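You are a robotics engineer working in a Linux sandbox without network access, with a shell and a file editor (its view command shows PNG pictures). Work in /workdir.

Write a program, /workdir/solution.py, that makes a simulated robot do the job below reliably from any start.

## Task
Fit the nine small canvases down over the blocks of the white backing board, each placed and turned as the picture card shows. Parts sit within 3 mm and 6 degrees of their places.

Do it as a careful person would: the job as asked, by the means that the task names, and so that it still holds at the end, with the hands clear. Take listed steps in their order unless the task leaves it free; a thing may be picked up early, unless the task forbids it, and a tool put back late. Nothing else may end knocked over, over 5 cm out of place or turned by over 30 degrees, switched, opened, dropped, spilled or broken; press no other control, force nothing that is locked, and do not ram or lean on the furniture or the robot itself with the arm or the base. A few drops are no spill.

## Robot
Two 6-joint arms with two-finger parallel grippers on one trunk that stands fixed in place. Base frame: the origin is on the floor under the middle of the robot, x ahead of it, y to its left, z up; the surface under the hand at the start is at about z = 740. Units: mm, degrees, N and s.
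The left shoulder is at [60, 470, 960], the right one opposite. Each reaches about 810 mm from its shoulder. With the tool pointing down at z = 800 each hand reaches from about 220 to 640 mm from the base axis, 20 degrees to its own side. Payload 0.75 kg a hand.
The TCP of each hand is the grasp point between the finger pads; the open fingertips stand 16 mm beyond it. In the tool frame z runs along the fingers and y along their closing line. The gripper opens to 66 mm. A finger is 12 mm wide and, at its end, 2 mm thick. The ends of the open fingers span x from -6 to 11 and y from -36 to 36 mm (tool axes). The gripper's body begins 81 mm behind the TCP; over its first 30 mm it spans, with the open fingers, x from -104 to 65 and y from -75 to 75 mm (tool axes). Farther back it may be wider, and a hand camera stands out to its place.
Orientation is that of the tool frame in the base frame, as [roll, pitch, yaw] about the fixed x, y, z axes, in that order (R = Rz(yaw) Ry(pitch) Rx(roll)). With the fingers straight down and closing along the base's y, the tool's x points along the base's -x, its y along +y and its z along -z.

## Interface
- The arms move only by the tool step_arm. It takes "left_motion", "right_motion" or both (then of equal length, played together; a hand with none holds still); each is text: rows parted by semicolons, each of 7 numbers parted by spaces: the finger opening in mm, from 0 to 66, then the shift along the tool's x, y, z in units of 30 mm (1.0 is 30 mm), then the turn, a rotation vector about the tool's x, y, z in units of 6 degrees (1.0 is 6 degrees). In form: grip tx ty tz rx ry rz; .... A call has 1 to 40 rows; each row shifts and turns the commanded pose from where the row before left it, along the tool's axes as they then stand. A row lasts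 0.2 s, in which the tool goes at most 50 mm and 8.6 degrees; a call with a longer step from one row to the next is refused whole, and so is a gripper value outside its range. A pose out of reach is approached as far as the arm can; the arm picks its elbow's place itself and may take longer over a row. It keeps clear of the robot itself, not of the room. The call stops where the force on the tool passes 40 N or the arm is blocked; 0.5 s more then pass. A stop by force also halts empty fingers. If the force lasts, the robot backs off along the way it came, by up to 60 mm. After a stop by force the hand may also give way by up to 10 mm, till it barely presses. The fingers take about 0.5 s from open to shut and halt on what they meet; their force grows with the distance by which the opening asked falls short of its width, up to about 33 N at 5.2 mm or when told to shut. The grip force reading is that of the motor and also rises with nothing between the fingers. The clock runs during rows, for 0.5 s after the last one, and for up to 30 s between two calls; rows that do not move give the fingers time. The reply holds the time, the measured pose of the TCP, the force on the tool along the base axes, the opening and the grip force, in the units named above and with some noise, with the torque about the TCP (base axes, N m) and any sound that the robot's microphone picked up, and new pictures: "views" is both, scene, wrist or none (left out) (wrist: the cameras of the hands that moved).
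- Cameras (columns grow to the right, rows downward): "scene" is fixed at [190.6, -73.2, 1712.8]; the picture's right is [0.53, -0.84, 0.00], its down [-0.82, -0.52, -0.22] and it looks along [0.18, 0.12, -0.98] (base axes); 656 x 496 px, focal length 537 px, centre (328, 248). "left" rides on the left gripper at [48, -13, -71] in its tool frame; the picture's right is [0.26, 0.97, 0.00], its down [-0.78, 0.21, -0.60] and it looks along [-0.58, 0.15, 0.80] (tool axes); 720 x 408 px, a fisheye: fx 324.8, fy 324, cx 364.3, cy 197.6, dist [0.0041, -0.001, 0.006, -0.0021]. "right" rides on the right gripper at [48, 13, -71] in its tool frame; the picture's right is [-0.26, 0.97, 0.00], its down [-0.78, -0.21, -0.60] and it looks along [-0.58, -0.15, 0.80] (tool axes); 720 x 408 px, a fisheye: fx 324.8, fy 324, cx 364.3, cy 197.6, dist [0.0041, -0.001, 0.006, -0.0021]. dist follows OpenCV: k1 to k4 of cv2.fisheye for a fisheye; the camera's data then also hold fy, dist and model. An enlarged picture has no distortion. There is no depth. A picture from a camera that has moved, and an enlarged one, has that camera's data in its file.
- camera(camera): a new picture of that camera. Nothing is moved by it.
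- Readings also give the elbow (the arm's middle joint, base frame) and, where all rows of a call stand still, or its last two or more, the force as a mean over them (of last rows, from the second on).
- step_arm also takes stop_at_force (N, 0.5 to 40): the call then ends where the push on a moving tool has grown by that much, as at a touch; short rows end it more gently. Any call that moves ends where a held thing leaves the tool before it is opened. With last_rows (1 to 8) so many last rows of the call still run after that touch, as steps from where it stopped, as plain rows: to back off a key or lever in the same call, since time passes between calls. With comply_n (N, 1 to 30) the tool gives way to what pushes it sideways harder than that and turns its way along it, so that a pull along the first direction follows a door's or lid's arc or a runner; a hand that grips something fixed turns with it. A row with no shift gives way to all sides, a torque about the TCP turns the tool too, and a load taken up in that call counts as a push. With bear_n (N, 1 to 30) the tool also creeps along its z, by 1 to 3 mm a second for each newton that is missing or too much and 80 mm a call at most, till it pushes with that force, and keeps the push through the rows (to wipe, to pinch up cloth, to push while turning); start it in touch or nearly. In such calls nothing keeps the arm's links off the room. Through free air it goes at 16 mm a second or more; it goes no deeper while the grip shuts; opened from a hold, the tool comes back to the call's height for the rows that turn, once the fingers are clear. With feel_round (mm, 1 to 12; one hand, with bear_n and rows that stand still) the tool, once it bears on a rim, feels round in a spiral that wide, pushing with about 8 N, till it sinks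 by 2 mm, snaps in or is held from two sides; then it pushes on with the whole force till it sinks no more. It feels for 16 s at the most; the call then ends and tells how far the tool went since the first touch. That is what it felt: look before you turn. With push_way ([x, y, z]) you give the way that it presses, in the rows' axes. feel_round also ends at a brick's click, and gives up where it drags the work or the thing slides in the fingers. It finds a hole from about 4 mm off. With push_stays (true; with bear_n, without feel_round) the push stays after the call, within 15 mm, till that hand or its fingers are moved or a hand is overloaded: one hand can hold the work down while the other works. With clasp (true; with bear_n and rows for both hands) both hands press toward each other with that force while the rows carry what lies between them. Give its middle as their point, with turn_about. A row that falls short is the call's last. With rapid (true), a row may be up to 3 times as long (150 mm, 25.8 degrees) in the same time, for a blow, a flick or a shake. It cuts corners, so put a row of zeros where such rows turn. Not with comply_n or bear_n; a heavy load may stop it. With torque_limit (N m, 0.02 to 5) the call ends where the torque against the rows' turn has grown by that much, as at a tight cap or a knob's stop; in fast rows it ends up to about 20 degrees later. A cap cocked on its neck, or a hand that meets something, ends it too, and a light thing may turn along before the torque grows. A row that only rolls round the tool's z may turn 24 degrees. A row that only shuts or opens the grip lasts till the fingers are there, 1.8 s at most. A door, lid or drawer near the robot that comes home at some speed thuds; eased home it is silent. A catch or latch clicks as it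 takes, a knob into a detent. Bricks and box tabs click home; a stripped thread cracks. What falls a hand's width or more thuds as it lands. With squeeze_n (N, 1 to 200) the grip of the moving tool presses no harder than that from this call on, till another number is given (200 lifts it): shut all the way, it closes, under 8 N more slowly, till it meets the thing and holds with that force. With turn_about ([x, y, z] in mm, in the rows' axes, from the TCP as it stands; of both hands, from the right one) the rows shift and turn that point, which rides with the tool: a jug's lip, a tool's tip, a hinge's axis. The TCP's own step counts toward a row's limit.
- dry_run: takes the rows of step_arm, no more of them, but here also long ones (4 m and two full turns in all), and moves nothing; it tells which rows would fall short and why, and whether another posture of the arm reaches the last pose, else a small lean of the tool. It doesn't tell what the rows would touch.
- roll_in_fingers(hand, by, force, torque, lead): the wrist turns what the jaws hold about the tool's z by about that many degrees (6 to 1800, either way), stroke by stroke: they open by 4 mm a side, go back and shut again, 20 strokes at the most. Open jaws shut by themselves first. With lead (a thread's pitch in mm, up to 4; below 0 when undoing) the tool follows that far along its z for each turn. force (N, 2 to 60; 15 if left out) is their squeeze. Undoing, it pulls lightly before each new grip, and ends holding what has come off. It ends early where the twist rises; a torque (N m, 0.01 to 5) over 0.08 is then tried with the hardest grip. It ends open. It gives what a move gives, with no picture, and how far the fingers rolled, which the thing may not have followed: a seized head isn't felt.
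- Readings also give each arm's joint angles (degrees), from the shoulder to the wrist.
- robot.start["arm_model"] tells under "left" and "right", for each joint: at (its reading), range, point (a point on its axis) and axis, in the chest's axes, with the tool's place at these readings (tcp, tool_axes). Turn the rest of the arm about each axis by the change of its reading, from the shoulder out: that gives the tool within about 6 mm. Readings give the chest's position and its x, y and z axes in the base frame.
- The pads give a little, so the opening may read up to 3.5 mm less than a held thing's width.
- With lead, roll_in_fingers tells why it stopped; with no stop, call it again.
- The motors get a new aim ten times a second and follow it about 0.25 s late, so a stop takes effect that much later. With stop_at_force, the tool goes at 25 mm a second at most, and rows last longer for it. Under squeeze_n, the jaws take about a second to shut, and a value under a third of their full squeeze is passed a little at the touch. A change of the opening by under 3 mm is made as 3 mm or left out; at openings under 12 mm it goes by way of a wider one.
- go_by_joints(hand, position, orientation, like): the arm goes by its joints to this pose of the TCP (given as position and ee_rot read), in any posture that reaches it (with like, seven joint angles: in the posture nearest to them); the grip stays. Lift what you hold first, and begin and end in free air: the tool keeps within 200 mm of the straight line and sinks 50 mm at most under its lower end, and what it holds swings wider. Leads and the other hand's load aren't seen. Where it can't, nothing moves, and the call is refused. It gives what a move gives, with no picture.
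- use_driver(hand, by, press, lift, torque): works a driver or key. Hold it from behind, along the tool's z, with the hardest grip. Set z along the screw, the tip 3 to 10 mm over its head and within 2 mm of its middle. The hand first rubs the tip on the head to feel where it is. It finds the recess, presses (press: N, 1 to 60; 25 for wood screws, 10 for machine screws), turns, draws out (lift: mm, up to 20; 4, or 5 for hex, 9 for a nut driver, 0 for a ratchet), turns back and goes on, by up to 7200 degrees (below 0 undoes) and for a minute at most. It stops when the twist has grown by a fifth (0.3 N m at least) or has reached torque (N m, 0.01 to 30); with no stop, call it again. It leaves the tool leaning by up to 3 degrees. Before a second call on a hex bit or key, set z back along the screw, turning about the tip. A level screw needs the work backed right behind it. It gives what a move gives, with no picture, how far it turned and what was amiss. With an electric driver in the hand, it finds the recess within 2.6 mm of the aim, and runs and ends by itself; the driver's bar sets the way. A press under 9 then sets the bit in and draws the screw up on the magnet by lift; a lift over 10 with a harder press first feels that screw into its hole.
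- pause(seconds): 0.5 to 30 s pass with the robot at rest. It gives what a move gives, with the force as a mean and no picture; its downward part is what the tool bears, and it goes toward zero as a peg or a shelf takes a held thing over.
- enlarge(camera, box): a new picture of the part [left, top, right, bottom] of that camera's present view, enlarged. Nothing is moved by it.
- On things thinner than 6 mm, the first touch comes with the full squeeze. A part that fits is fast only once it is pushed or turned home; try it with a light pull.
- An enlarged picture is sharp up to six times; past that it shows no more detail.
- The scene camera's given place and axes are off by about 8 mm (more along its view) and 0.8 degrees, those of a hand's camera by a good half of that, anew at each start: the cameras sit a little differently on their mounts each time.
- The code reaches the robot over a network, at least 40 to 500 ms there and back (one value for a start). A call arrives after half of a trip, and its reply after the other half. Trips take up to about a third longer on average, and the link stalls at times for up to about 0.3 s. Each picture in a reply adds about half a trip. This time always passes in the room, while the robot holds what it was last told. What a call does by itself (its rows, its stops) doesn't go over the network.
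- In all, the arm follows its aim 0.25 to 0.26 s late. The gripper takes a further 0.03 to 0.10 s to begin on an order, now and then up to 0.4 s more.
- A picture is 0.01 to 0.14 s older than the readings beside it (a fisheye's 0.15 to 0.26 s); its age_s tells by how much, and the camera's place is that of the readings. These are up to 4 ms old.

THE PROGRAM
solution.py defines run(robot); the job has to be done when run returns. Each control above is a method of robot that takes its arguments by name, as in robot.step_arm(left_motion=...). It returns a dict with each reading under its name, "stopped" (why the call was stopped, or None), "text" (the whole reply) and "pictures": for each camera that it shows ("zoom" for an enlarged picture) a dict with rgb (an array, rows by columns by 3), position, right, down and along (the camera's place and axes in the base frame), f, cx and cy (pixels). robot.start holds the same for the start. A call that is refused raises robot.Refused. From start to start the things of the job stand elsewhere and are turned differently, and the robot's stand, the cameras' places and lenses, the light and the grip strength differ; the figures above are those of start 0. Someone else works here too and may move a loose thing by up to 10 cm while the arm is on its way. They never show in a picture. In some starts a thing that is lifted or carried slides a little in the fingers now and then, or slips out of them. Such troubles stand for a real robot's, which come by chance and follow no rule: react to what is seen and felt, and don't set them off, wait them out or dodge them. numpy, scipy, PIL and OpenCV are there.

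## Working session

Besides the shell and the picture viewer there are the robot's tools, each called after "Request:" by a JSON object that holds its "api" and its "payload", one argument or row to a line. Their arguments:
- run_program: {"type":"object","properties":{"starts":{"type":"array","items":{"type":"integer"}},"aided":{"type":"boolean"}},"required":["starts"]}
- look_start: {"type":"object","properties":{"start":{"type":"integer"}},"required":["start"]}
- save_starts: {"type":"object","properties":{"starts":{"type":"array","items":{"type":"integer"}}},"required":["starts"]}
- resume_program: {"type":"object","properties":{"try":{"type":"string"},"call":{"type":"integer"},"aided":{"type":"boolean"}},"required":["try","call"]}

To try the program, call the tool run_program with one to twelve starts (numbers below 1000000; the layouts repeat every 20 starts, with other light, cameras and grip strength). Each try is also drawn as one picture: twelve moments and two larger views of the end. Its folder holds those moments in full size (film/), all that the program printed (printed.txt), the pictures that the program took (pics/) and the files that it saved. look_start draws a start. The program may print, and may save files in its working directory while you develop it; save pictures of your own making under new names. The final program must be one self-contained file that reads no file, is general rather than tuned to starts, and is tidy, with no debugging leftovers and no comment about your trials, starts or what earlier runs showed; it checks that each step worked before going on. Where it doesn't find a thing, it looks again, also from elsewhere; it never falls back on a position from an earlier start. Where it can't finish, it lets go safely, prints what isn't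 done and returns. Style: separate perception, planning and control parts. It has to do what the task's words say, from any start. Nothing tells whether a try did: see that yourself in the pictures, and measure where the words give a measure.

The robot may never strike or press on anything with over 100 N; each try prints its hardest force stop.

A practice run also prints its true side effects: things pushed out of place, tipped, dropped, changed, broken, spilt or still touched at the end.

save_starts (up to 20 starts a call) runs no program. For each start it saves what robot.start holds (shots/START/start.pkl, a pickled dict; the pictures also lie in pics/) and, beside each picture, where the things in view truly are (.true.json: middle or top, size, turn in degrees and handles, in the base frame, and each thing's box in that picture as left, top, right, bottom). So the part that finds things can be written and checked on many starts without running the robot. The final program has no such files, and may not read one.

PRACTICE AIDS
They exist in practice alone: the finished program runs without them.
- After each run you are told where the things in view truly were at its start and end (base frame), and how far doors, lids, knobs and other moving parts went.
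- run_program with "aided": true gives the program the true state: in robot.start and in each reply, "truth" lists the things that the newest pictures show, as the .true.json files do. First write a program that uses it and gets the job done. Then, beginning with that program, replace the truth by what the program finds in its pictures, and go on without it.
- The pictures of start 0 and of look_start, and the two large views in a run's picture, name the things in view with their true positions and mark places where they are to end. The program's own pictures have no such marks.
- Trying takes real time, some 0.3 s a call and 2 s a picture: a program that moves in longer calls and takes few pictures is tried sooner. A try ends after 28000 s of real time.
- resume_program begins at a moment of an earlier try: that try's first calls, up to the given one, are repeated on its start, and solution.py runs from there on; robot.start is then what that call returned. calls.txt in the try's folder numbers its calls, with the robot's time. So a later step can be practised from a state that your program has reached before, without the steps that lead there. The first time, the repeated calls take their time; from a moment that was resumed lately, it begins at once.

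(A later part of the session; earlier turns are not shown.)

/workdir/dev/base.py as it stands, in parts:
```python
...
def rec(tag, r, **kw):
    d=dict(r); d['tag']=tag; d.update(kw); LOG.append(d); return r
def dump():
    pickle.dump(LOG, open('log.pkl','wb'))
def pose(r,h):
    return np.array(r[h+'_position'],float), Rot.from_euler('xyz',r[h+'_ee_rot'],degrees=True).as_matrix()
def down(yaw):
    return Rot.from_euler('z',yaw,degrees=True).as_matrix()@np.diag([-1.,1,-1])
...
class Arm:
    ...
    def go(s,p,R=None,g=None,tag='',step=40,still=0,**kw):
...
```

Request:
{"api": "run_program", "payload": {
  "starts": [0]
}}

```text
start 0: the program ran to its end; ended at 24 s after 37 calls; force stops 0; side effects: none; picture: runs/004_start0/film.png
truly, at the start (base frame, mm): small purple canvas middle [435.0, -221.0, 761.0], turned 103.0 degrees; small blue canvas middle [322.0, 348.0, 761.0], turned 85.0 degrees; small teal canvas middle [484.0, 276.0, 761.0], turned 46.0 degrees; small pink canvas middle [388.0, -106.0, 761.0], turned 163.0 degrees; small white canvas middle [515.0, 362.0, 758.0], turned -51.0 degrees; small green canvas middle [323.0, 270.0, 761.0], turned 109.0 degrees; small red canvas middle [521.0, -181.0, 761.0], turned -68.0 degrees; small orange canvas middle [300.0, -106.0, 761.0], turned 130.0 degrees; small yellow canvas middle [400.0, 260.0, 761.0], turned -85.0 degrees; thick pin middle [365.0, 436.0, 774.0], turned 90.0 degrees; thick pin middle [324.0, 435.0, 774.0], turned 90.0 degrees; thin pin middle [405.0, 476.0, 774.0], turned 90.0 degrees; thin pin middle [366.0, 475.0, 774.0], turned 90.0 degrees; thin pin middle [286.0, 435.0, 774.0], turned 90.0 degrees; backing board middle [411.0, 50.0, 762.0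], turned -90.0 degrees; guide peg middle [324.0, 475.0, 765.0], turned 90.0 degrees
truly, at the end (base frame, mm): small purple canvas middle [435.0, -221.0, 761.0], turned 103.0 degrees; small blue canvas middle [322.0, 348.0, 761.0], turned 85.0 degrees; small teal canvas middle [484.0, 276.0, 761.0], turned 46.0 degrees; small pink canvas middle [388.0, -106.0, 761.0], turned 163.0 degrees; small white canvas middle [515.0, 362.0, 758.0], turned -51.0 degrees; small green canvas middle [323.0, 270.0, 761.0], turned 109.0 degrees; small red canvas middle [521.0, -181.0, 761.0], turned -68.0 degrees; small orange canvas middle [300.0, -106.0, 761.0], turned 130.0 degrees; small yellow canvas middle [400.0, 260.0, 761.0], turned -85.0 degrees; backing board middle [411.0, 50.0, 762.0], turned -90.0 degrees; thick pin middle [365.0, 436.0, 774.0], turned 90.0 degrees; blue lesson board middle [400.0, 50.0, 749.0], turned -90.0 degrees; thick pin middle [324.0, 435.0, 774.0], turned 90.0 degrees; thin pin middle [286.0, 435.0, 774.0], turned 90.0 degrees; thin pin middle [366.0, 475.0, 774.0], turned 90.0 degrees; thin pin middle [405.0, 476.0, 774.0], turned 90.0 degrees
 the shoulder); short by 170.0 mm and 12.0 degrees; no clear posture reaches the last pose from here)'}
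35 [-0.57  0.   -0.82]
[545, 0, 780] {'stopped': None, 'left hand would fall short': 'row 1 (row 1: the arm is stretched; short by 179.0 mm and 15.0 degrees; no clear posture reaches the last pose from here)'}
40 [-0.64  0.   -0.77]
[545, 0, 780] {'stopped': None, 'left hand would fall short': 'row 1 (row 1: the arm is stretched; short by 188.0 mm and 17.0 degrees; no clear posture reaches the last pose from here)'}
[200, 0, 770] {'stopped': None, 'left hand would fall short': "row 1 (row 1: the arm would meet the robot's body; short by 70.0 mm and 6.0 degrees; no clear posture reaches the last pose from here)"}
[200, 0, 770] {'stopped': None, 'left hand would fall short': "row 1 (row 1: the arm would meet the robot's body; short by 4.0 mm and 0.0 degrees; no clear posture reaches the last pose from here; it does with the tool turned by [-11.0, 11.0, 0.0] degrees about the base axes)"}
[250, 0, 770] {'stopped': None, 'left hand would fall short': "row 1 (row 1: the arm would meet the robot's body; short by 59.0 mm and 5.0 degrees; no clear posture reaches the last pose from here; it does with the tool turned by [0.0, 30.0, 0.0] degrees about the base axes)"}
[250, 0, 770] {'stopped': None, 'every row is in reach': ''}
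[300, 0, 770] {'stopped': None, 'every row is in reach': ''}
[300, 0, 770] {'stopped': None, 'every row is in reach': ''}
[350, 0, 770] {'stopped': None, 'every row is in reach': ''}
[350, 0, 770] {'stopped': None, 'every row is in reach': ''}
park left t 5.1 cmd [ 300.  480. 1000.] err [ 2.  -2.7 -1.6] rot [-0.3  0.8 -0.1] F [7.2, -0.3, 1.7] w 65.9 0.1 None
a right t 6.5 cmd [ 400. -100.  900.] err [-0.8  2.1 10.9] rot [ 0.6 -0.5 -0.3] F [3.1, 1.8, 3.8] w 65.9 0.1 None
a right t 9.6 cmd [ 400. -100.  900.] err [0.3 1.3 7. ] rot [ 0.7 -0.4  0.5] F [-5.5, -5.9, 1.3] w 65.9 0.1 None
see left t 13.7 cmd [380. 260. 900.] err [-1.2  1.2  1.7] rot [ 0.4 -0.4  0.4] F [-5.5, 1.4, 2.0] w 65.9 0.1 None
a right t 17.2 cmd [ 400. -100.  900.] err [0.2 1.2 5.9] rot [ 0.6 -0.3 -0.5] F [-3.0, -1.1, 0.7] w 65.9 0.0 None
g right t 19.6 cmd [ 400. -100.  900.] err [-0.6  1.1  5.4] rot [ 0.7 -0.1  0.1] F [0.2, 0.5, 1.7] w 49.9 0.0 None
g right t 21.5 cmd [ 400. -100.  900.] err [-0.3  0.6  5. ] rot [ 0.5 -0.2  0.1] F [1.4, 2.0, 1.1] w 30.0 0.1 None
g right t 23.4 cmd [ 400. -100.  900.] err [0.  0.1 4.6] rot [ 0.4 -0.3  0.1] F [1.9, 0.3, 2.7] w 0.0 25.5 None
```

```bash
cd /workdir; head -18 runs/004_start0/printed.txt | sed "s/'stopped': None, //; s/left hand would fall short//; s/no clear posture reaches the last pose from here//" | cut -c1-200; ls runs/004_start0/pics/*.png; python3 -c "
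from PIL import Image
import glob
F=sorted(glob.glob('runs/004_start0/pics/*.png'))[3:]
W=Image.new('RGB',(720*3,720+408*2))
big=[f for f in F if 'zoom' in f or 'scene' in f]; sm=[f for f in F if f not in big]
for i,f in enumerate(big): W.paste(Image.open(f),(720*i,0))
for i,f in enumerate(sm): W.paste(Image.open(f),(720*(i%3),720+408*(i//3)))
W.save('/tmp/a.png')"
```

```text
every row is in reach
[400, 0, 780] {'every row is in reach': ''}
[420, 0, 780] {'every row is in reach': ''}
[425, 0, 780] {'every row is in reach': ''}
[430, 0, 780] {'every row is in reach': ''}
[435, 0, 780] {'every row is in reach': ''}
[440, 0, 780] {'': 'row 1 (row 1: joint 2 at its end (1 is at the shoulder); short by 4.0 mm and 0.0 degrees; ; it does with the tool turned by [-11.0, -11.0, 0.0] degrees about the base axes)'}
[445, 0, 780] {'': 'row 1 (row 1: joint 2 at its end (1 is at the shoulder); short by 8.0 mm and 0.0 degrees; ; it does with the tool turned by [-11.0, -11.0, 0.0] degrees about the base axes)'}
[450, 0, 780] {'': 'row 1 (row 1: joint 2 at its end (1 is at the shoulder); short by 12.0 mm and 0.0 degrees; ; it does with the tool turned by [-11.0, -11.0, 0.0] degrees about the base axes)'}
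[480, 0, 780] {'': 'row 1 (row 1: joint 2 at its end (1 is at the shoulder); short by 38.0 mm and 0.0 degrees; ; it does with the tool turned by [-30.0, 0.0, -1.0] degrees about the base axes)'}
-45 [ 0.71  0.   -0.71]
[545, 0, 780] {'every row is in reach': ''}
-40 [ 0.64  0.   -0.77]
[545, 0, 780] {'every row is in reach': ''}
-35 [ 0.57  0.   -0.82]
[545, 0, 780] {'every row is in reach': ''}
-30 [ 0.5   0.   -0.87]
[545, 0, 780] {'': 'row 1 (row 1: joint 2 at its end (1 is at the shoulder); short by 13.0 mm and 1.0 degrees; ; it does with the tool turned by [-26.0, 0.0, -15.0] degrees about the base axes)'}
runs/004_start0/pics/000_left.png
runs/004_start0/pics/000_right.png
runs/004_start0/pics/000_scene.png
runs/004_start0/pics/030_zoom.png
runs/004_start0/pics/031_scene.png
runs/004_start0/pics/032_left.png
runs/004_start0/pics/033_right.png
runs/004_start0/pics/035_left.png
runs/004_start0/pics/036_zoom.png
runs/004_start0/pics/037_right.png
runs/004_start0/pics/038_right.png
runs/004_start0/pics/039_right.png
```

View /tmp/a.png

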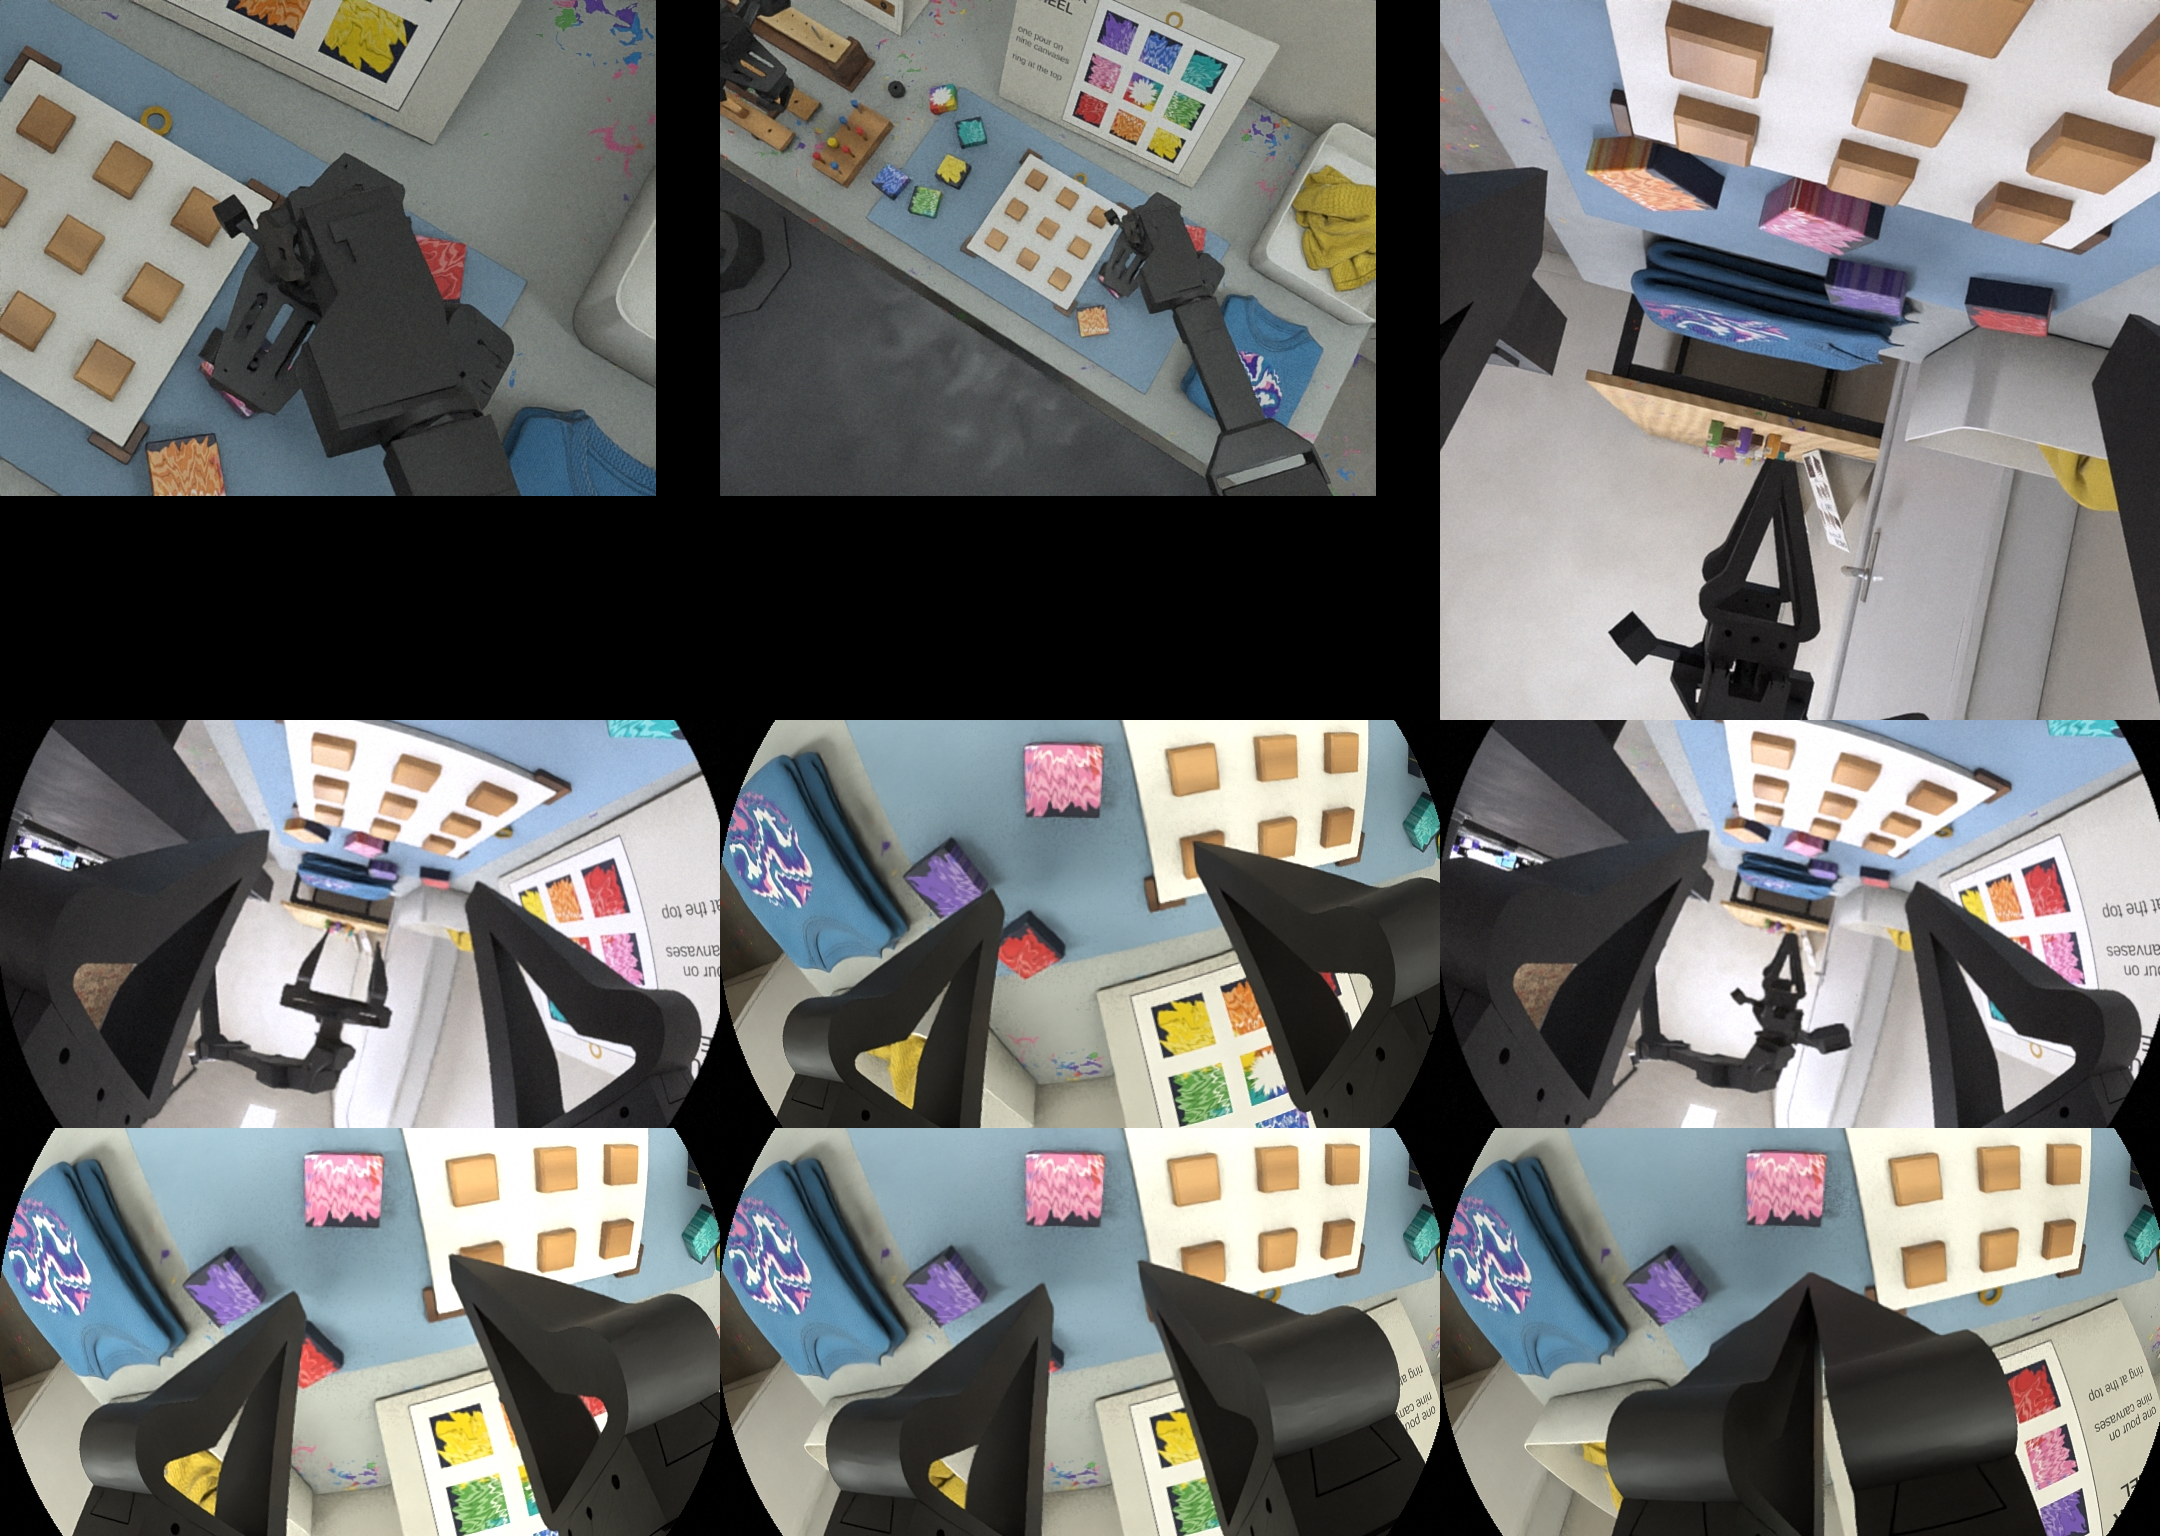

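```bash
cd /workdir; cat > dev/cam.py <<'EOF'
import numpy as np, cv2
def proj(pic,Pc):
    Pc=np.asarray(Pc,float)
    if pic.get('model')=='fisheye':
        r=np.hypot(Pc[...,0],Pc[...,1])+1e-12; t=np.arctan2(r,Pc[...,2]); k=pic['dist']; t2=t*t
        s=t*(1+t2*(k[0]+t2*(k[1]+t2*(k[2]+t2*k[3]))))/r
    else: s=1/Pc[...,2]
    return np.stack([pic['f']*Pc[...,0]*s+pic['cx'],pic.get('fy',pic['f'])*Pc[...,1]*s+pic['cy']],-1)
def camT(pic):
    T=np.eye(4); R=np.stack([pic['right'],pic['down'],pic['along']],1); U,_,V=np.linalg.svd(R); T[:3,:3]=U@V; T[:3,3]=pic['position']; return T
def app(T,P): return np.asarray(P,float)@T[:3,:3].T+T[:3,3]
def ortho(pic,T,u,v,z=0):
    U,V=np.meshgrid(u,v); uv=proj(pic,app(np.linalg.inv(camT(pic))@T,np.stack([U,V,0*U+z],-1))).astype(np.float32)
    return cv2.remap(pic['rgb'],uv[...,0],uv[...,1],cv2.INTER_CUBIC)
EOF
python3 -c "
import sys; sys.path.insert(0,'dev')
from cam import *; from base import pose
import pickle
from PIL import Image
L=pickle.load(open('runs/004_start0/log.pkl','rb'))
for i,r in enumerate(L): print(i,r['tag'],list(r.get('pictures',{})))
out=[]
for ip,ir,ax in [(7,6,0),(5,2,1)]:
  p,R=pose(L[ir],'right'); T=np.eye(4); T[:3,3]=p
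  T[:3,:3]=np.stack([R[:,ax],R[:,2],np.cross(R[:,ax],R[:,2])],1)
  im=ortho(L[ip]['pictures']['left'],T,np.arange(-140,110,1/3),np.arange(-200,50,1/3)).copy()
  for k in range(0,750,60):
    cv2.line(im,(k,0),(k,749),(0,255,0),1);cv2.line(im,(0,k),(749,k),(0,255,0),1)
    cv2.putText(im,str(k//3-140),(k+2,745),0,.4,(255,0,0));cv2.putText(im,str(k//3-200),(2,k-2),0,.4,(255,0,0))
  out.append(im)
Image.fromarray(np.hstack(out)).save('/tmp/a.png')
"
```

```text
0 park []
1 a []
2 a []
3 z ['zoom']
4 z ['scene']
5 see ['left']
6 a ['right']
7 z ['left']
8 z ['zoom']
9 g ['right']
10 g ['right']
11 g ['right']
```

View /tmp/a.png

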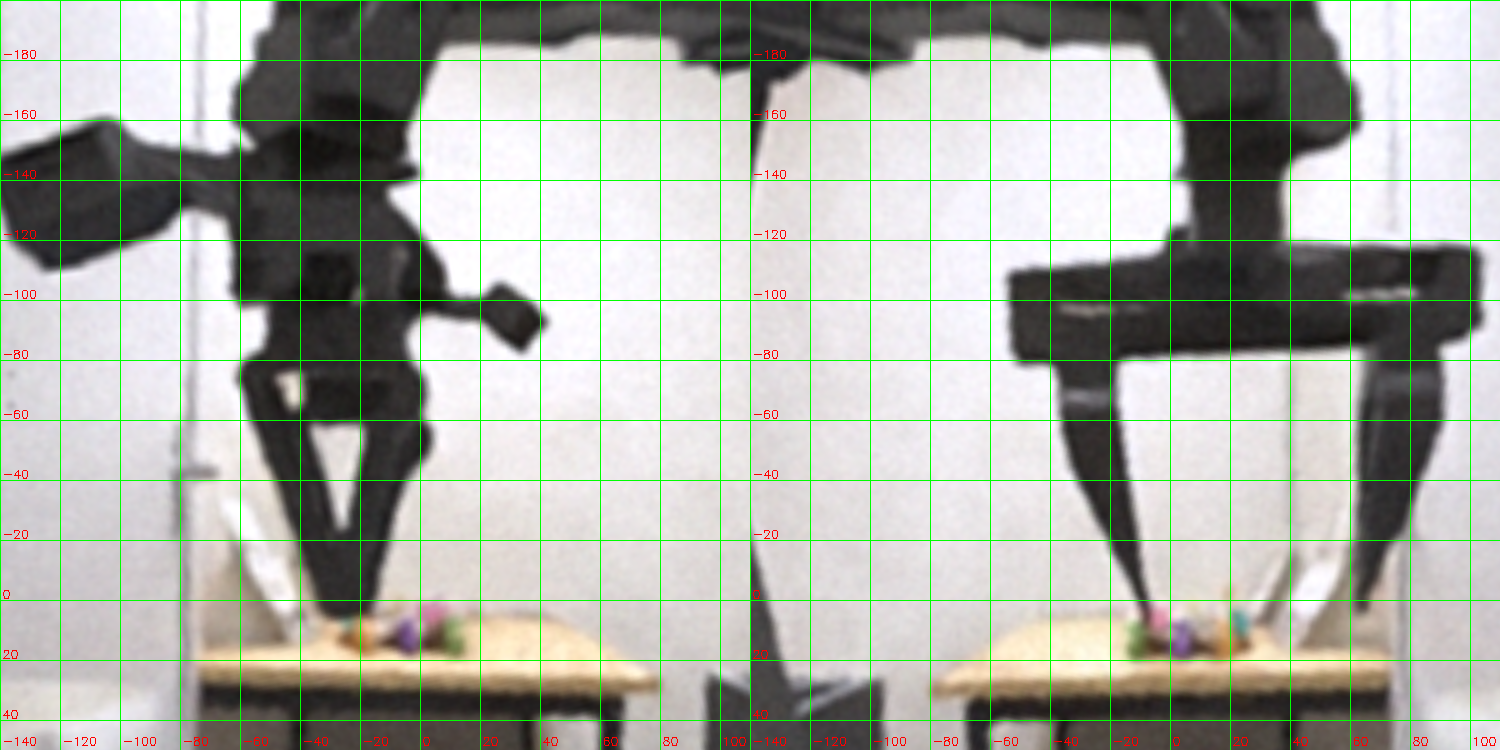

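```bash
cd /workdir; cat dev/base.py > solution.py; cat >> solution.py <<'EOF'
def tilt(yaw,th): return down(yaw)@Rot.from_euler('y',th,degrees=True).as_matrix()
def run(robot):
    rec('start',robot.start)
    L=Arm(robot,'left');R=Arm(robot,'right')
    b=[t for t in robot.start['truth'] if t['name']=='backing board'][0]['centre']
    bx,by=b[0]-10.5,b[1]
    R.go([250,-420,1000],down(0),tag='park'); L.go([250,420,1000],down(0),tag='park')
    rec('scene',robot.camera(camera='scene'))
    for A,s in ((L,1),(R,-1)):
        def v(p,Rm,tag='v'): return A.go(p,Rm,tag=tag,views='wrist',still=2,step=30)
        A.go([bx-100,s*200,950],down(0))
        v([bx-60,by+s*60,950],tilt(0,-25),'card')
        rec('cardzoom',robot.enlarge(camera=A.h,box=[250,100,500,350]))
        v([bx-80,by+s*60,900],down(0))
        v([bx-66,by+s*66,830],down(0))
        rec('zoom',robot.enlarge(camera=A.h,box=[230,0,500,250]))
        for d in ([0,3,0],[0,3,0],[0,-3,0],[0,-3,0],[3,0,0],[3,0,0],[-3,0,0],[-3,0,0],[0,0,-6],[0,0,-6],[0,0,6],[0,0,6]): v(A.p+d,A.R,'small')
        v([bx,by+s*66,825],down(0))
        v([bx,by+s*66,825],down(-s*45))
        v([bx,by+s*66,825],down(-s*90))
        v([bx,by+s*66,825],tilt(-s*90,-25))
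        v([bx,by+s*66,825],down(-s*135))
        v([bx,by+s*66,825],down(-s*180))
        v([bx+30,by,825],tilt(-s*180,30))
        v([bx-50,by,825],tilt(-s*180,15))
        v([bx-66,by+s*66,825],down(-s*90))
        v([bx-66,by+s*66,825],down(0))
        v([bx-66,by+s*66,825],down(s*45))
        v([bx-66,by+s*30,825],down(s*90))
        v([bx-66,by+s*30,825],down(0))
        v([bx+30,by,825],tilt(0,-30))
        v([bx-66,by,825],tilt(0,-15))
        v([bx-140,by,850],down(0))
        v([bx-80,by+s*220,850],down(-s*60))
        v([bx+20,by+s*220,850],down(-s*90))
        v([bx-50,by+s*200,950],tilt(0,20))
        A.go([250,s*420,1000],down(0),tag='park')
    dump()
EOF
```

```text
(no output)
```

Request:
{"api": "run_program", "payload": {
  "starts": [0,7,10],
  "aided": true
}}

```text
start 0: the program ran to its end; ended at 148 s after 79 calls; force stops 0; side effects: none; picture: runs/005_start0/film.png
truly, at the start (base frame, mm): small purple canvas middle [435.0, -221.0, 761.0], turned 103.0 degrees; small blue canvas middle [322.0, 348.0, 761.0], turned 85.0 degrees; small teal canvas middle [484.0, 276.0, 761.0], turned 46.0 degrees; small pink canvas middle [388.0, -106.0, 761.0], turned 163.0 degrees; small white canvas middle [515.0, 362.0, 758.0], turned -51.0 degrees; small green canvas middle [323.0, 270.0, 761.0], turned 109.0 degrees; small red canvas middle [521.0, -181.0, 761.0], turned -68.0 degrees; small orange canvas middle [300.0, -106.0, 761.0], turned 130.0 degrees; small yellow canvas middle [400.0, 260.0, 761.0], turned -85.0 degrees; thick pin middle [365.0, 436.0, 774.0], turned 90.0 degrees; thick pin middle [324.0, 435.0, 774.0], turned 90.0 degrees; thin pin middle [405.0, 476.0, 774.0], turned 90.0 degrees; thin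 pin middle [366.0, 475.0, 774.0], turned 90.0 degrees; thin pin middle [286.0, 435.0, 774.0], turned 90.0 degrees; backing board middle [411.0, 50.0, 762.0], turned -90.0 degrees; guide peg middle [324.0, 475.0, 765.0], turned 90.0 degrees
truly, at the end (base frame, mm): small purple canvas middle [435.0, -221.0, 761.0], turned 103.0 degrees; small blue canvas middle [322.0, 348.0, 761.0], turned 85.0 degrees; small teal canvas middle [484.0, 276.0, 761.0], turned 46.0 degrees; small pink canvas middle [388.0, -106.0, 761.0], turned 163.0 degrees; small white canvas middle [515.0, 362.0, 758.0], turned -51.0 degrees; small green canvas middle [323.0, 270.0, 761.0], turned 109.0 degrees; small red canvas middle [521.0, -181.0, 761.0], turned -68.0 degrees; small orange canvas middle [300.0, -106.0, 761.0], turned 130.0 degrees; small yellow canvas middle [400.0, 260.0, 761.0], turned -85.0 degrees; thin pin middle [286.0, 435.0, 774.0], turned 90.0 degrees; thick pin middle [285.0, 474.0, 774.0], turned 90.0 degrees; thick pin middle [324.0, 435.0, 774.0], turned 90.0 degrees; thick pin middle [365.0, 436.0, 774.0], turned 90.0 degrees; thin pin middle [366.0, 475.0, 774.0], turned 90.0 degrees; guide peg middle [324.0, 475.0, 765.0], turned 90.0 degrees; folded paint shirt middle [380.0, -385.0, 771.0], turned -89.0 degrees
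cmd [334.5 -16.  830. ] err [ 0.8 -2.4 -3.8] rot [-0.4  0.2 -0.1] F [-4.0, -6.7, -1.5] w 65.9 0.0 None
v right t 102.0 cmd [400.5 -16.  825. ] err [-0.9  0.8  3.8] rot [ 0.3 -0.2 -0.2] F [-11.5, -15.8, -0.9] w 65.9 0.1 None
v right t 104.3 cmd [400.5 -16.  825. ] err [-0.5  0.9  5.7] rot [ 0.3 -0.1 -0.2] F [-6.0, -6.5, 1.7] w 65.9 0.0 None
v right t 106.6 cmd [400.5 -16.  825. ] err [-0.1  0.8  5.5] rot [ 0.3 -0.1 -0.2] F [-1.6, -2.1, 2.6] w 65.9 0.1 None
v right t 108.5 cmd [400.5 -16.  825. ] err [ -3.2  -1.2 -15.3] rot [-1.1  1.2  0.3] F [10.0, 10.3, -3.6] w 65.9 0.1 None
v right t 111.2 cmd [400.5 -16.  825. ] err [ 1.2 -0.5  5. ] rot [ 0.3 -0.1 -0.5] F [-7.6, -9.7, 1.1] w 65.9 0.0 None
v right t 113.5 cmd [400.5 -16.  825. ] err [0.8 0.3 5. ] rot [ 0.3 -0.1 -0.1] F [-1.3, -0.8, 2.4] w 65.9 0.1 None
v right t 115.4 cmd [430.5  50.  825. ] err [ 1.  -1.8  4.4] rot [-0.1  0.1 -0.1] F [-9.2, -18.7, 1.0] w 65.9 0.1 None
v right t 117.1 cmd [350.5  50.  825. ] err [  0.9  -2.4 -18.6] rot [-1.3  0.4 -0.4] F [8.6, 17.7, -4.6] w 65.9 0.0 None
v right t 120.7 cmd [334.5 -16.  825. ] err [ -2.4  -2.3 -14.5] rot [-1.4  0.6  0.2] F [7.1, 11.8, -2.5] w 65.9 0.0 None
v right t 124.2 cmd [334.5 -16.  825. ] err [ -2.6  -3.4 -13.7] rot [-1.4  0.8  0.2] F [-0.3, 0.1, -4.8] w 65.9 0.1 None
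v right t 126.5 cmd [334.5 -16.  825. ] err [ -1.9  -3.  -13.2] rot [-1.3  0.7  0.1] F [0.1, -0.7, -3.5] w 65.9 0.0 None
v right t 128.8 cmd [334.5  20.  825. ] err [ 2.3 -0.8  5.2] rot [ 0.2 -0.2  0.2] F [-7.0, -16.3, 0.0] w 65.9 0.1 None
v right t 132.3 cmd [334.5  20.  825. ] err [ 1.7 -0.2  4.8] rot [ 0.3 -0.3 -0.2] F [-1.5, -5.5, 2.1] w 65.9 0.1 None
v right t 134.2 cmd [430.5  50.  825. ] err [ 1.3 -1.9  3.9] rot [-0.3  0.3 -0. ] F [-8.6, -18.6, -0.7] w 65.9 0.1 None
v right t 136.2 cmd [334.5  50.  825. ] err [  2.   -2.9 -17.2] rot [-1.3  0.6 -0.3] F [8.0, 17.4, -4.2] w 65.9 0.2 None
v right t 137.9 cmd [260.5  50.  850. ] err [  1.2  -2.6 -16.7] rot [-1.3  0.4 -0.2] F [5.1, 11.7, -3.8] w 65.9 0.0 None
v right t 140.6 cmd [ 320.5 -170.   850. ] err [-1.4 -0.1 -6. ] rot [-0.6  0.7  0.1] F [6.2, 9.1, -2.6] w 65.9 0.1 None
v right t 142.5 cmd [ 420.5 -170.   850. ] err [-1.3  0.4  4. ] rot [ 0.5 -0.1 -0. ] F [-8.7, -6.9, -0.4] w 65.9 0.0 None
v right t 146.1 cmd [ 350.5 -150.   950. ] err [ -1.8  -1.1 -12.4] rot [-0.9  1.4  0.3] F [-0.9, -0.4, -4.7] w 65.9 0.3 None
park right t 148.4 cmd [ 250. -420. 1000.] err [ 3.3  3.  -0.2] rot [1.  0.1 0.1] F [6.9, 3.3, 0.4] w 65.9 0.1 None

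start 7: the program ran to its end; ended at 142 s after 79 calls; force stops 0; side effects: none; picture: runs/005_start7/film.png
truly, at the start (base frame, mm): small purple canvas middle [512.0, -255.0, 761.0], turned -67.0 degrees; small blue canvas middle [433.0, 315.0, 757.0], turned 93.0 degrees; small teal canvas middle [483.0, 174.0, 761.0], turned -61.0 degrees; small pink canvas middle [300.0, -172.0, 761.0], turned -93.0 degrees; small white canvas middle [303.0, 310.0, 758.0], turned -158.0 degrees; small green canvas middle [335.0, 205.0, 761.0], turned -39.0 degrees; small red canvas middle [307.0, -241.0, 761.0], turned 75.0 degrees; small orange canvas middle [424.0, -220.0, 761.0], turned 28.0 degrees; small yellow canvas middle [557.0, 158.0, 761.0], turned -178.0 degrees; backing board middle [410.0, 0.0, 762.0], turned -90.0 degrees; blue lesson board middle [400.0, 0.0, 749.0], turned -90.0 degrees; thin pin middle [286.0, 385.0, 774.0], turned 90.0 degrees; thick pin middle [324.0, 386.0, 774.0], turned 90.0 degrees; thick pin middle [365.0, 386.0, 774.0], turned 90.0 degrees; thin pin middle [366.0, 425.0, 774.0], turned 90.0 degrees; thick pin middle [285.0, 424.0, 774.0], turned 90.0 degrees
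truly, at the end (base frame, mm): small purple canvas middle [512.0, -255.0, 761.0], turned -67.0 degrees; small blue canvas middle [433.0, 315.0, 757.0], turned 93.0 degrees; small teal canvas middle [483.0, 174.0, 761.0], turned -61.0 degrees; small pink canvas middle [300.0, -172.0, 761.0], turned -93.0 degrees; small white canvas middle [303.0, 310.0, 758.0], turned -158.0 degrees; small green canvas middle [335.0, 205.0, 761.0], turned -39.0 degrees; small red canvas middle [307.0, -241.0, 761.0], turned 75.0 degrees; small orange canvas middle [424.0, -220.0, 761.0], turned 28.0 degrees; small yellow canvas middle [557.0, 158.0, 761.0], turned -178.0 degrees; thin pin middle [286.0, 385.0, 774.0], turned 90.0 degrees; thick pin middle [285.0, 424.0, 774.0], turned 90.0 degrees; thick pin middle [324.0, 386.0, 774.0], turned 90.0 degrees; thin pin middle [366.0, 425.0, 774.0], turned 90.0 degrees; guide peg middle [324.0, 425.0, 765.0], turned 90.0 degrees; thick pin middle [365.0, 386.0, 774.0], turned 90.0 degrees; thin pin middle [405.0, 426.0, 774.0], turned 90.0 degrees
right t 95.9 cmd [333.5 -66.  830. ] err [ 0.7  0.  -1.8] rot [-0.  -0.   0.3] F [1.4, 0.5, -1.4] w 66.0 0.0 None
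v right t 97.5 cmd [399.5 -66.  825. ] err [-1.4  1.   4.5] rot [ 0.4 -0.3 -0.1] F [-9.4, -11.2, 0.3] w 66.0 0.0 None
v right t 99.8 cmd [399.5 -66.  825. ] err [-0.1  0.9  4.3] rot [ 0.2 -0.2 -0.2] F [-0.1, -0.3, 2.0] w 66.0 0.1 None
v right t 102.0 cmd [399.5 -66.  825. ] err [-0.5  0.8  3.9] rot [ 0.3 -0.2 -0.2] F [-3.0, -5.0, 0.5] w 66.0 0.1 None
v right t 103.9 cmd [399.5 -66.  825. ] err [ -2.7   0.1 -11.7] rot [-1.   1.1  0.3] F [9.5, 8.2, -3.6] w 66.0 0.0 None
v right t 106.3 cmd [399.5 -66.  825. ] err [-0.2 -0.6  5.1] rot [ 0.4 -0.  -0.3] F [-6.0, -7.1, 0.5] w 66.0 0.1 None
v right t 108.7 cmd [399.5 -66.  825. ] err [-0.1  0.4  5.3] rot [ 0.2 -0.2 -0.3] F [-8.7, -11.1, 0.3] w 66.0 0.0 None
v right t 110.5 cmd [429.5   0.  825. ] err [-0.4 -2.1  4.5] rot [ 0.1 -0.2 -0.1] F [-6.7, -13.1, 2.0] w 66.0 0.0 None
v right t 112.2 cmd [349.5   0.  825. ] err [  0.3  -1.4 -14. ] rot [-1.1  0.2 -0.2] F [6.5, 12.7, -4.7] w 66.0 0.0 None
v right t 115.6 cmd [333.5 -66.  825. ] err [ -1.8  -1.1 -10.6] rot [-1.3  0.6  0.6] F [7.3, 11.7, -2.5] w 66.0 0.0 None
v right t 119.0 cmd [333.5 -66.  825. ] err [ -1.1  -1.4 -10.9] rot [-0.9  0.6  0.2] F [8.0, 9.6, -2.6] w 66.0 0.1 None
v right t 121.2 cmd [333.5 -66.  825. ] err [ -1.4  -1.3 -10.6] rot [-0.9  0.7  0.6] F [3.5, 4.4, -3.9] w 66.0 0.0 None
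v right t 123.5 cmd [333.5 -30.  825. ] err [ 1.5 -0.7  4.5] rot [ 0.4 -0.4 -0. ] F [-7.1, -11.1, 0.1] w 66.0 0.1 None
v right t 126.9 cmd [333.5 -30.  825. ] err [0.6 0.1 5.1] rot [ 0.2 -0.3 -0.3] F [-7.7, -12.1, 1.5] w 66.0 0.1 None
v right t 128.8 cmd [429.5   0.  825. ] err [-0.1 -1.9  4.9] rot [ 0.1  0.2 -0.1] F [-5.5, -9.9, 2.3] w 66.0 0.1 None
v right t 130.6 cmd [333.5   0.  825. ] err [  1.   -1.3 -13.9] rot [-1.  -0.  -0.2] F [5.6, 13.5, -4.4] w 66.0 0.1 None
v right t 132.3 cmd [259.5   0.  850. ] err [  2.2  -1.9 -12.3] rot [-1.  -0.1 -0.2] F [5.4, 12.4, -3.4] w 66.0 0.0 None
v right t 134.9 cmd [ 319.5 -220.   850. ] err [-1.7  0.6 -5.7] rot [-0.4  0.6  0.2] F [5.9, 6.9, -1.8] w 66.0 0.0 None
v right t 136.7 cmd [ 419.5 -220.   850. ] err [-1.7  1.7  3.3] rot [ 0.7 -0.1  0.1] F [-8.5, -6.1, 0.5] w 66.0 0.1 None
v right t 140.2 cmd [ 349.5 -200.   950. ] err [-2.5  0.2 -9.4] rot [-0.7  1.1  0.1] F [0.5, 0.5, -5.4] w 66.0 0.1 None
park right t 142.2 cmd [ 250. -420. 1000.] err [ 2.1  3.2 -1.5] rot [ 1.2  0.2 -0. ] F [6.4, 1.6, 2.7] w 66.0 0.2 None

start 10: the program ran to its end; ended at 151 s after 79 calls; force stops 0; side effects: none; picture: runs/005_start10/film.png
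truly, at the start (base frame, mm): small purple canvas middle [391.0, -251.0, 761.0], turned -4.0 degrees; small blue canvas middle [390.0, 265.0, 761.0], turned 93.0 degrees; small teal canvas middle [539.0, 171.0, 761.0], turned 34.0 degrees; small pink canvas middle [550.0, -239.0, 761.0], turned -83.0 degrees; small white canvas middle [594.0, 282.0, 761.0], turned -3.0 degrees; small green canvas middle [374.0, 169.0, 761.0], turned 12.0 degrees; small red canvas middle [322.0, -158.0, 761.0], turned -143.0 degrees; small orange canvas middle [459.0, -176.0, 761.0], turned -81.0 degrees; small yellow canvas middle [462.0, 287.0, 761.0], turned 167.0 degrees; thin pin middle [336.0, 385.0, 774.0], turned 90.0 degrees; thick pin middle [374.0, 386.0, 774.0], turned 90.0 degrees; thick pin middle [415.0, 386.0, 774.0], turned 90.0 degrees; backing board middle [460.0, 0.0, 762.0], turned -90.0 degrees; thick pin middle [335.0, 424.0, 774.0], turned 90.0 degrees; blue lesson board middle [450.0, 0.0, 749.0], turned -90.0 degrees; thin pin middle [416.0, 425.0, 774.0], turned 90.0 degrees
truly, at the end (base frame, mm): small purple canvas middle [391.0, -251.0, 761.0], turned -4.0 degrees; small blue canvas middle [390.0, 265.0, 761.0], turned 93.0 degrees; small teal canvas middle [539.0, 171.0, 761.0], turned 34.0 degrees; small pink canvas middle [550.0, -239.0, 761.0], turned -83.0 degrees; small white canvas middle [594.0, 282.0, 761.0], turned -3.0 degrees; small green canvas middle [374.0, 169.0, 761.0], turned 12.0 degrees; small red canvas middle [322.0, -158.0, 761.0], turned -143.0 degrees; small orange canvas middle [459.0, -176.0, 761.0], turned -81.0 degrees; small yellow canvas middle [462.0, 287.0, 761.0], turned 167.0 degrees; thin pin middle [336.0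, 385.0, 774.0], turned 90.0 degrees; thick pin middle [335.0, 424.0, 774.0], turned 90.0 degrees; thick pin middle [374.0, 386.0, 774.0], turned 90.0 degrees; guide peg middle [374.0, 425.0, 765.0], turned 90.0 degrees; thin pin middle [416.0, 425.0, 774.0], turned 90.0 degrees; thick pin middle [415.0, 386.0, 774.0], turned 90.0 degrees; pin block middle [395.0, 405.0, 753.0], turned -90.0 degrees
l right t 102.4 cmd [383.5 -66.  830. ] err [-1.1 -1.5 -5.7] rot [-0.4  0.5 -0.1] F [-1.0, -1.3, -1.8] w 66.0 0.1 None
v right t 104.2 cmd [449.5 -66.  825. ] err [-1.8  0.7  5.1] rot [ 0.4 -0.1 -0.1] F [-11.4, -11.2, 0.9] w 66.0 0.0 None
v right t 106.5 cmd [449.5 -66.  825. ] err [-0.8  1.3  3.7] rot [ 0.4 -0.1 -0.1] F [-7.4, -8.4, 0.7] w 66.0 0.1 None
v right t 108.9 cmd [449.5 -66.  825. ] err [-0.8  1.2  3.4] rot [ 0.4 -0.  -0.2] F [-9.5, -8.6, 1.1] w 66.0 0.1 None
v right t 110.8 cmd [449.5 -66.  825. ] err [ -4.3  -0.5 -16.4] rot [-1.1  1.9  0.4] F [9.6, 8.9, -4.8] w 66.0 0.2 None
v right t 113.4 cmd [449.5 -66.  825. ] err [ 1.  -0.3  4.1] rot [ 0.5  0.4 -0.4] F [-10.6, -11.5, 0.9] w 66.0 0.1 None
v right t 115.7 cmd [449.5 -66.  825. ] err [0.8 1.2 2.8] rot [ 0.4 -0.1 -0.2] F [-2.7, -2.6, 1.2] w 66.0 0.2 None
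v right t 117.6 cmd [479.5   0.  825. ] err [-0.3 -0.7  3.4] rot [ 0.3  0.4 -0. ] F [-7.5, -10.9, 1.3] w 66.0 0.1 None
v right t 119.4 cmd [399.5   0.  825. ] err [ -0.3  -2.1 -15.9] rot [-1.2  0.6 -0.2] F [9.1, 13.0, -4.0] w 66.0 0.1 None
v right t 123.0 cmd [383.5 -66.  825. ] err [ -2.9  -1.4 -14.8] rot [-1.2  1.1  0.2] F [9.6, 11.2, -2.7] w 66.0 0.0 None
v right t 126.5 cmd [383.5 -66.  825. ] err [ -2.9  -2.5 -14.1] rot [-1.1  1.2  0.4] F [0.4, 1.3, -3.9] w 66.0 0.1 None
v right t 128.8 cmd [383.5 -66.  825. ] err [ -2.1  -2.  -13.6] rot [-0.8  1.2  0.5] F [2.1, 3.2, -3.5] w 66.0 0.1 None
v right t 131.2 cmd [383.5 -30.  825. ] err [ 0.5 -0.7  3.8] rot [ 0.3 -0.1  0.1] F [-2.3, -4.6, 1.4] w 66.0 0.2 None
v right t 134.7 cmd [383.5 -30.  825. ] err [0.6 0.1 3.9] rot [ 0.4 -0.2 -0.5] F [-6.5, -10.6, 0.7] w 66.0 0.1 None
v right t 136.7 cmd [479.5   0.  825. ] err [-0.1 -1.8  3.1] rot [ 0.   0.6 -0.1] F [-9.5, -11.1, 1.7] w 66.0 0.1 None
v right t 138.6 cmd [383.5   0.  825. ] err [ -0.5  -1.9 -16.9] rot [-1.4  0.6 -0.2] F [7.3, 12.8, -3.6] w 66.0 0.0 None
v right t 140.4 cmd [309.5   0.  850. ] err [  1.5  -2.6 -15.8] rot [-1.   0.4 -0.4] F [6.9, 12.2, -3.5] w 66.0 0.0 None
v right t 143.2 cmd [ 369.5 -220.   850. ] err [-1.6  0.7 -7.5] rot [-0.5  1.2 -0. ] F [7.2, 6.5, -3.4] w 66.0 0.1 None
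v right t 145.1 cmd [ 469.5 -220.   850. ] err [0.1 2.7 2.8] rot [0.8 0.2 0. ] F [-9.2, -5.7, 1.1] w 66.0 0.0 None
v right t 148.7 cmd [ 399.5 -200.   950. ] err [ -0.6   1.6 -13.2] rot [-0.5  1.8  0.2] F [4.3, 4.0, -3.5] w 66.0 0.1 None
park right t 150.8 cmd [ 250. -420. 1000.] err [ 1.3  2.  -1.9] rot [1.1 0.5 0.3] F [6.5, 0.8, 1.4] w 66.0 0.0 None
```

```bash
cd /workdir; cat > dev/mont.py <<'EOF'
from PIL import Image, ImageDraw
import numpy as np
def mont(ims,cols,scale=1,out='/tmp/a.png',labels=None):
    ims=[Image.fromarray(i) if isinstance(i,np.ndarray) else Image.open(i) for i in ims]
    w=int(max(i.width for i in ims)*scale);h=int(max(i.height for i in ims)*scale)
    W=Image.new('RGB',(w*cols,h*((len(ims)+cols-1)//cols)))
    for k,i in enumerate(ims):
        i=i.convert('RGB').resize((int(i.width*scale),int(i.height*scale)),Image.LANCZOS)
        if labels: ImageDraw.Draw(i).text((3,3),str(labels[k]),fill=(255,0,255))
        W.paste(i,(w*(k%cols),h*(k//cols)))
    W.save(out)
EOF
python3 -c "
import sys; sys.path.insert(0,'dev')
from mont import *; import pickle
L=pickle.load(open('runs/005_start10/log.pkl','rb'))
I=[(i,r['pictures']['left']['rgb']) for i,r in enumerate(L) if r['tag'] in('v','card') and 'left' in r['pictures']]
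I=[I[k] for k in (0,1,2,3,5,6,8,9,10,16,18,21)]
mont([b for a,b in I],3,.8,labels=[a for a,b in I])
"
```

```text
(no output)
```

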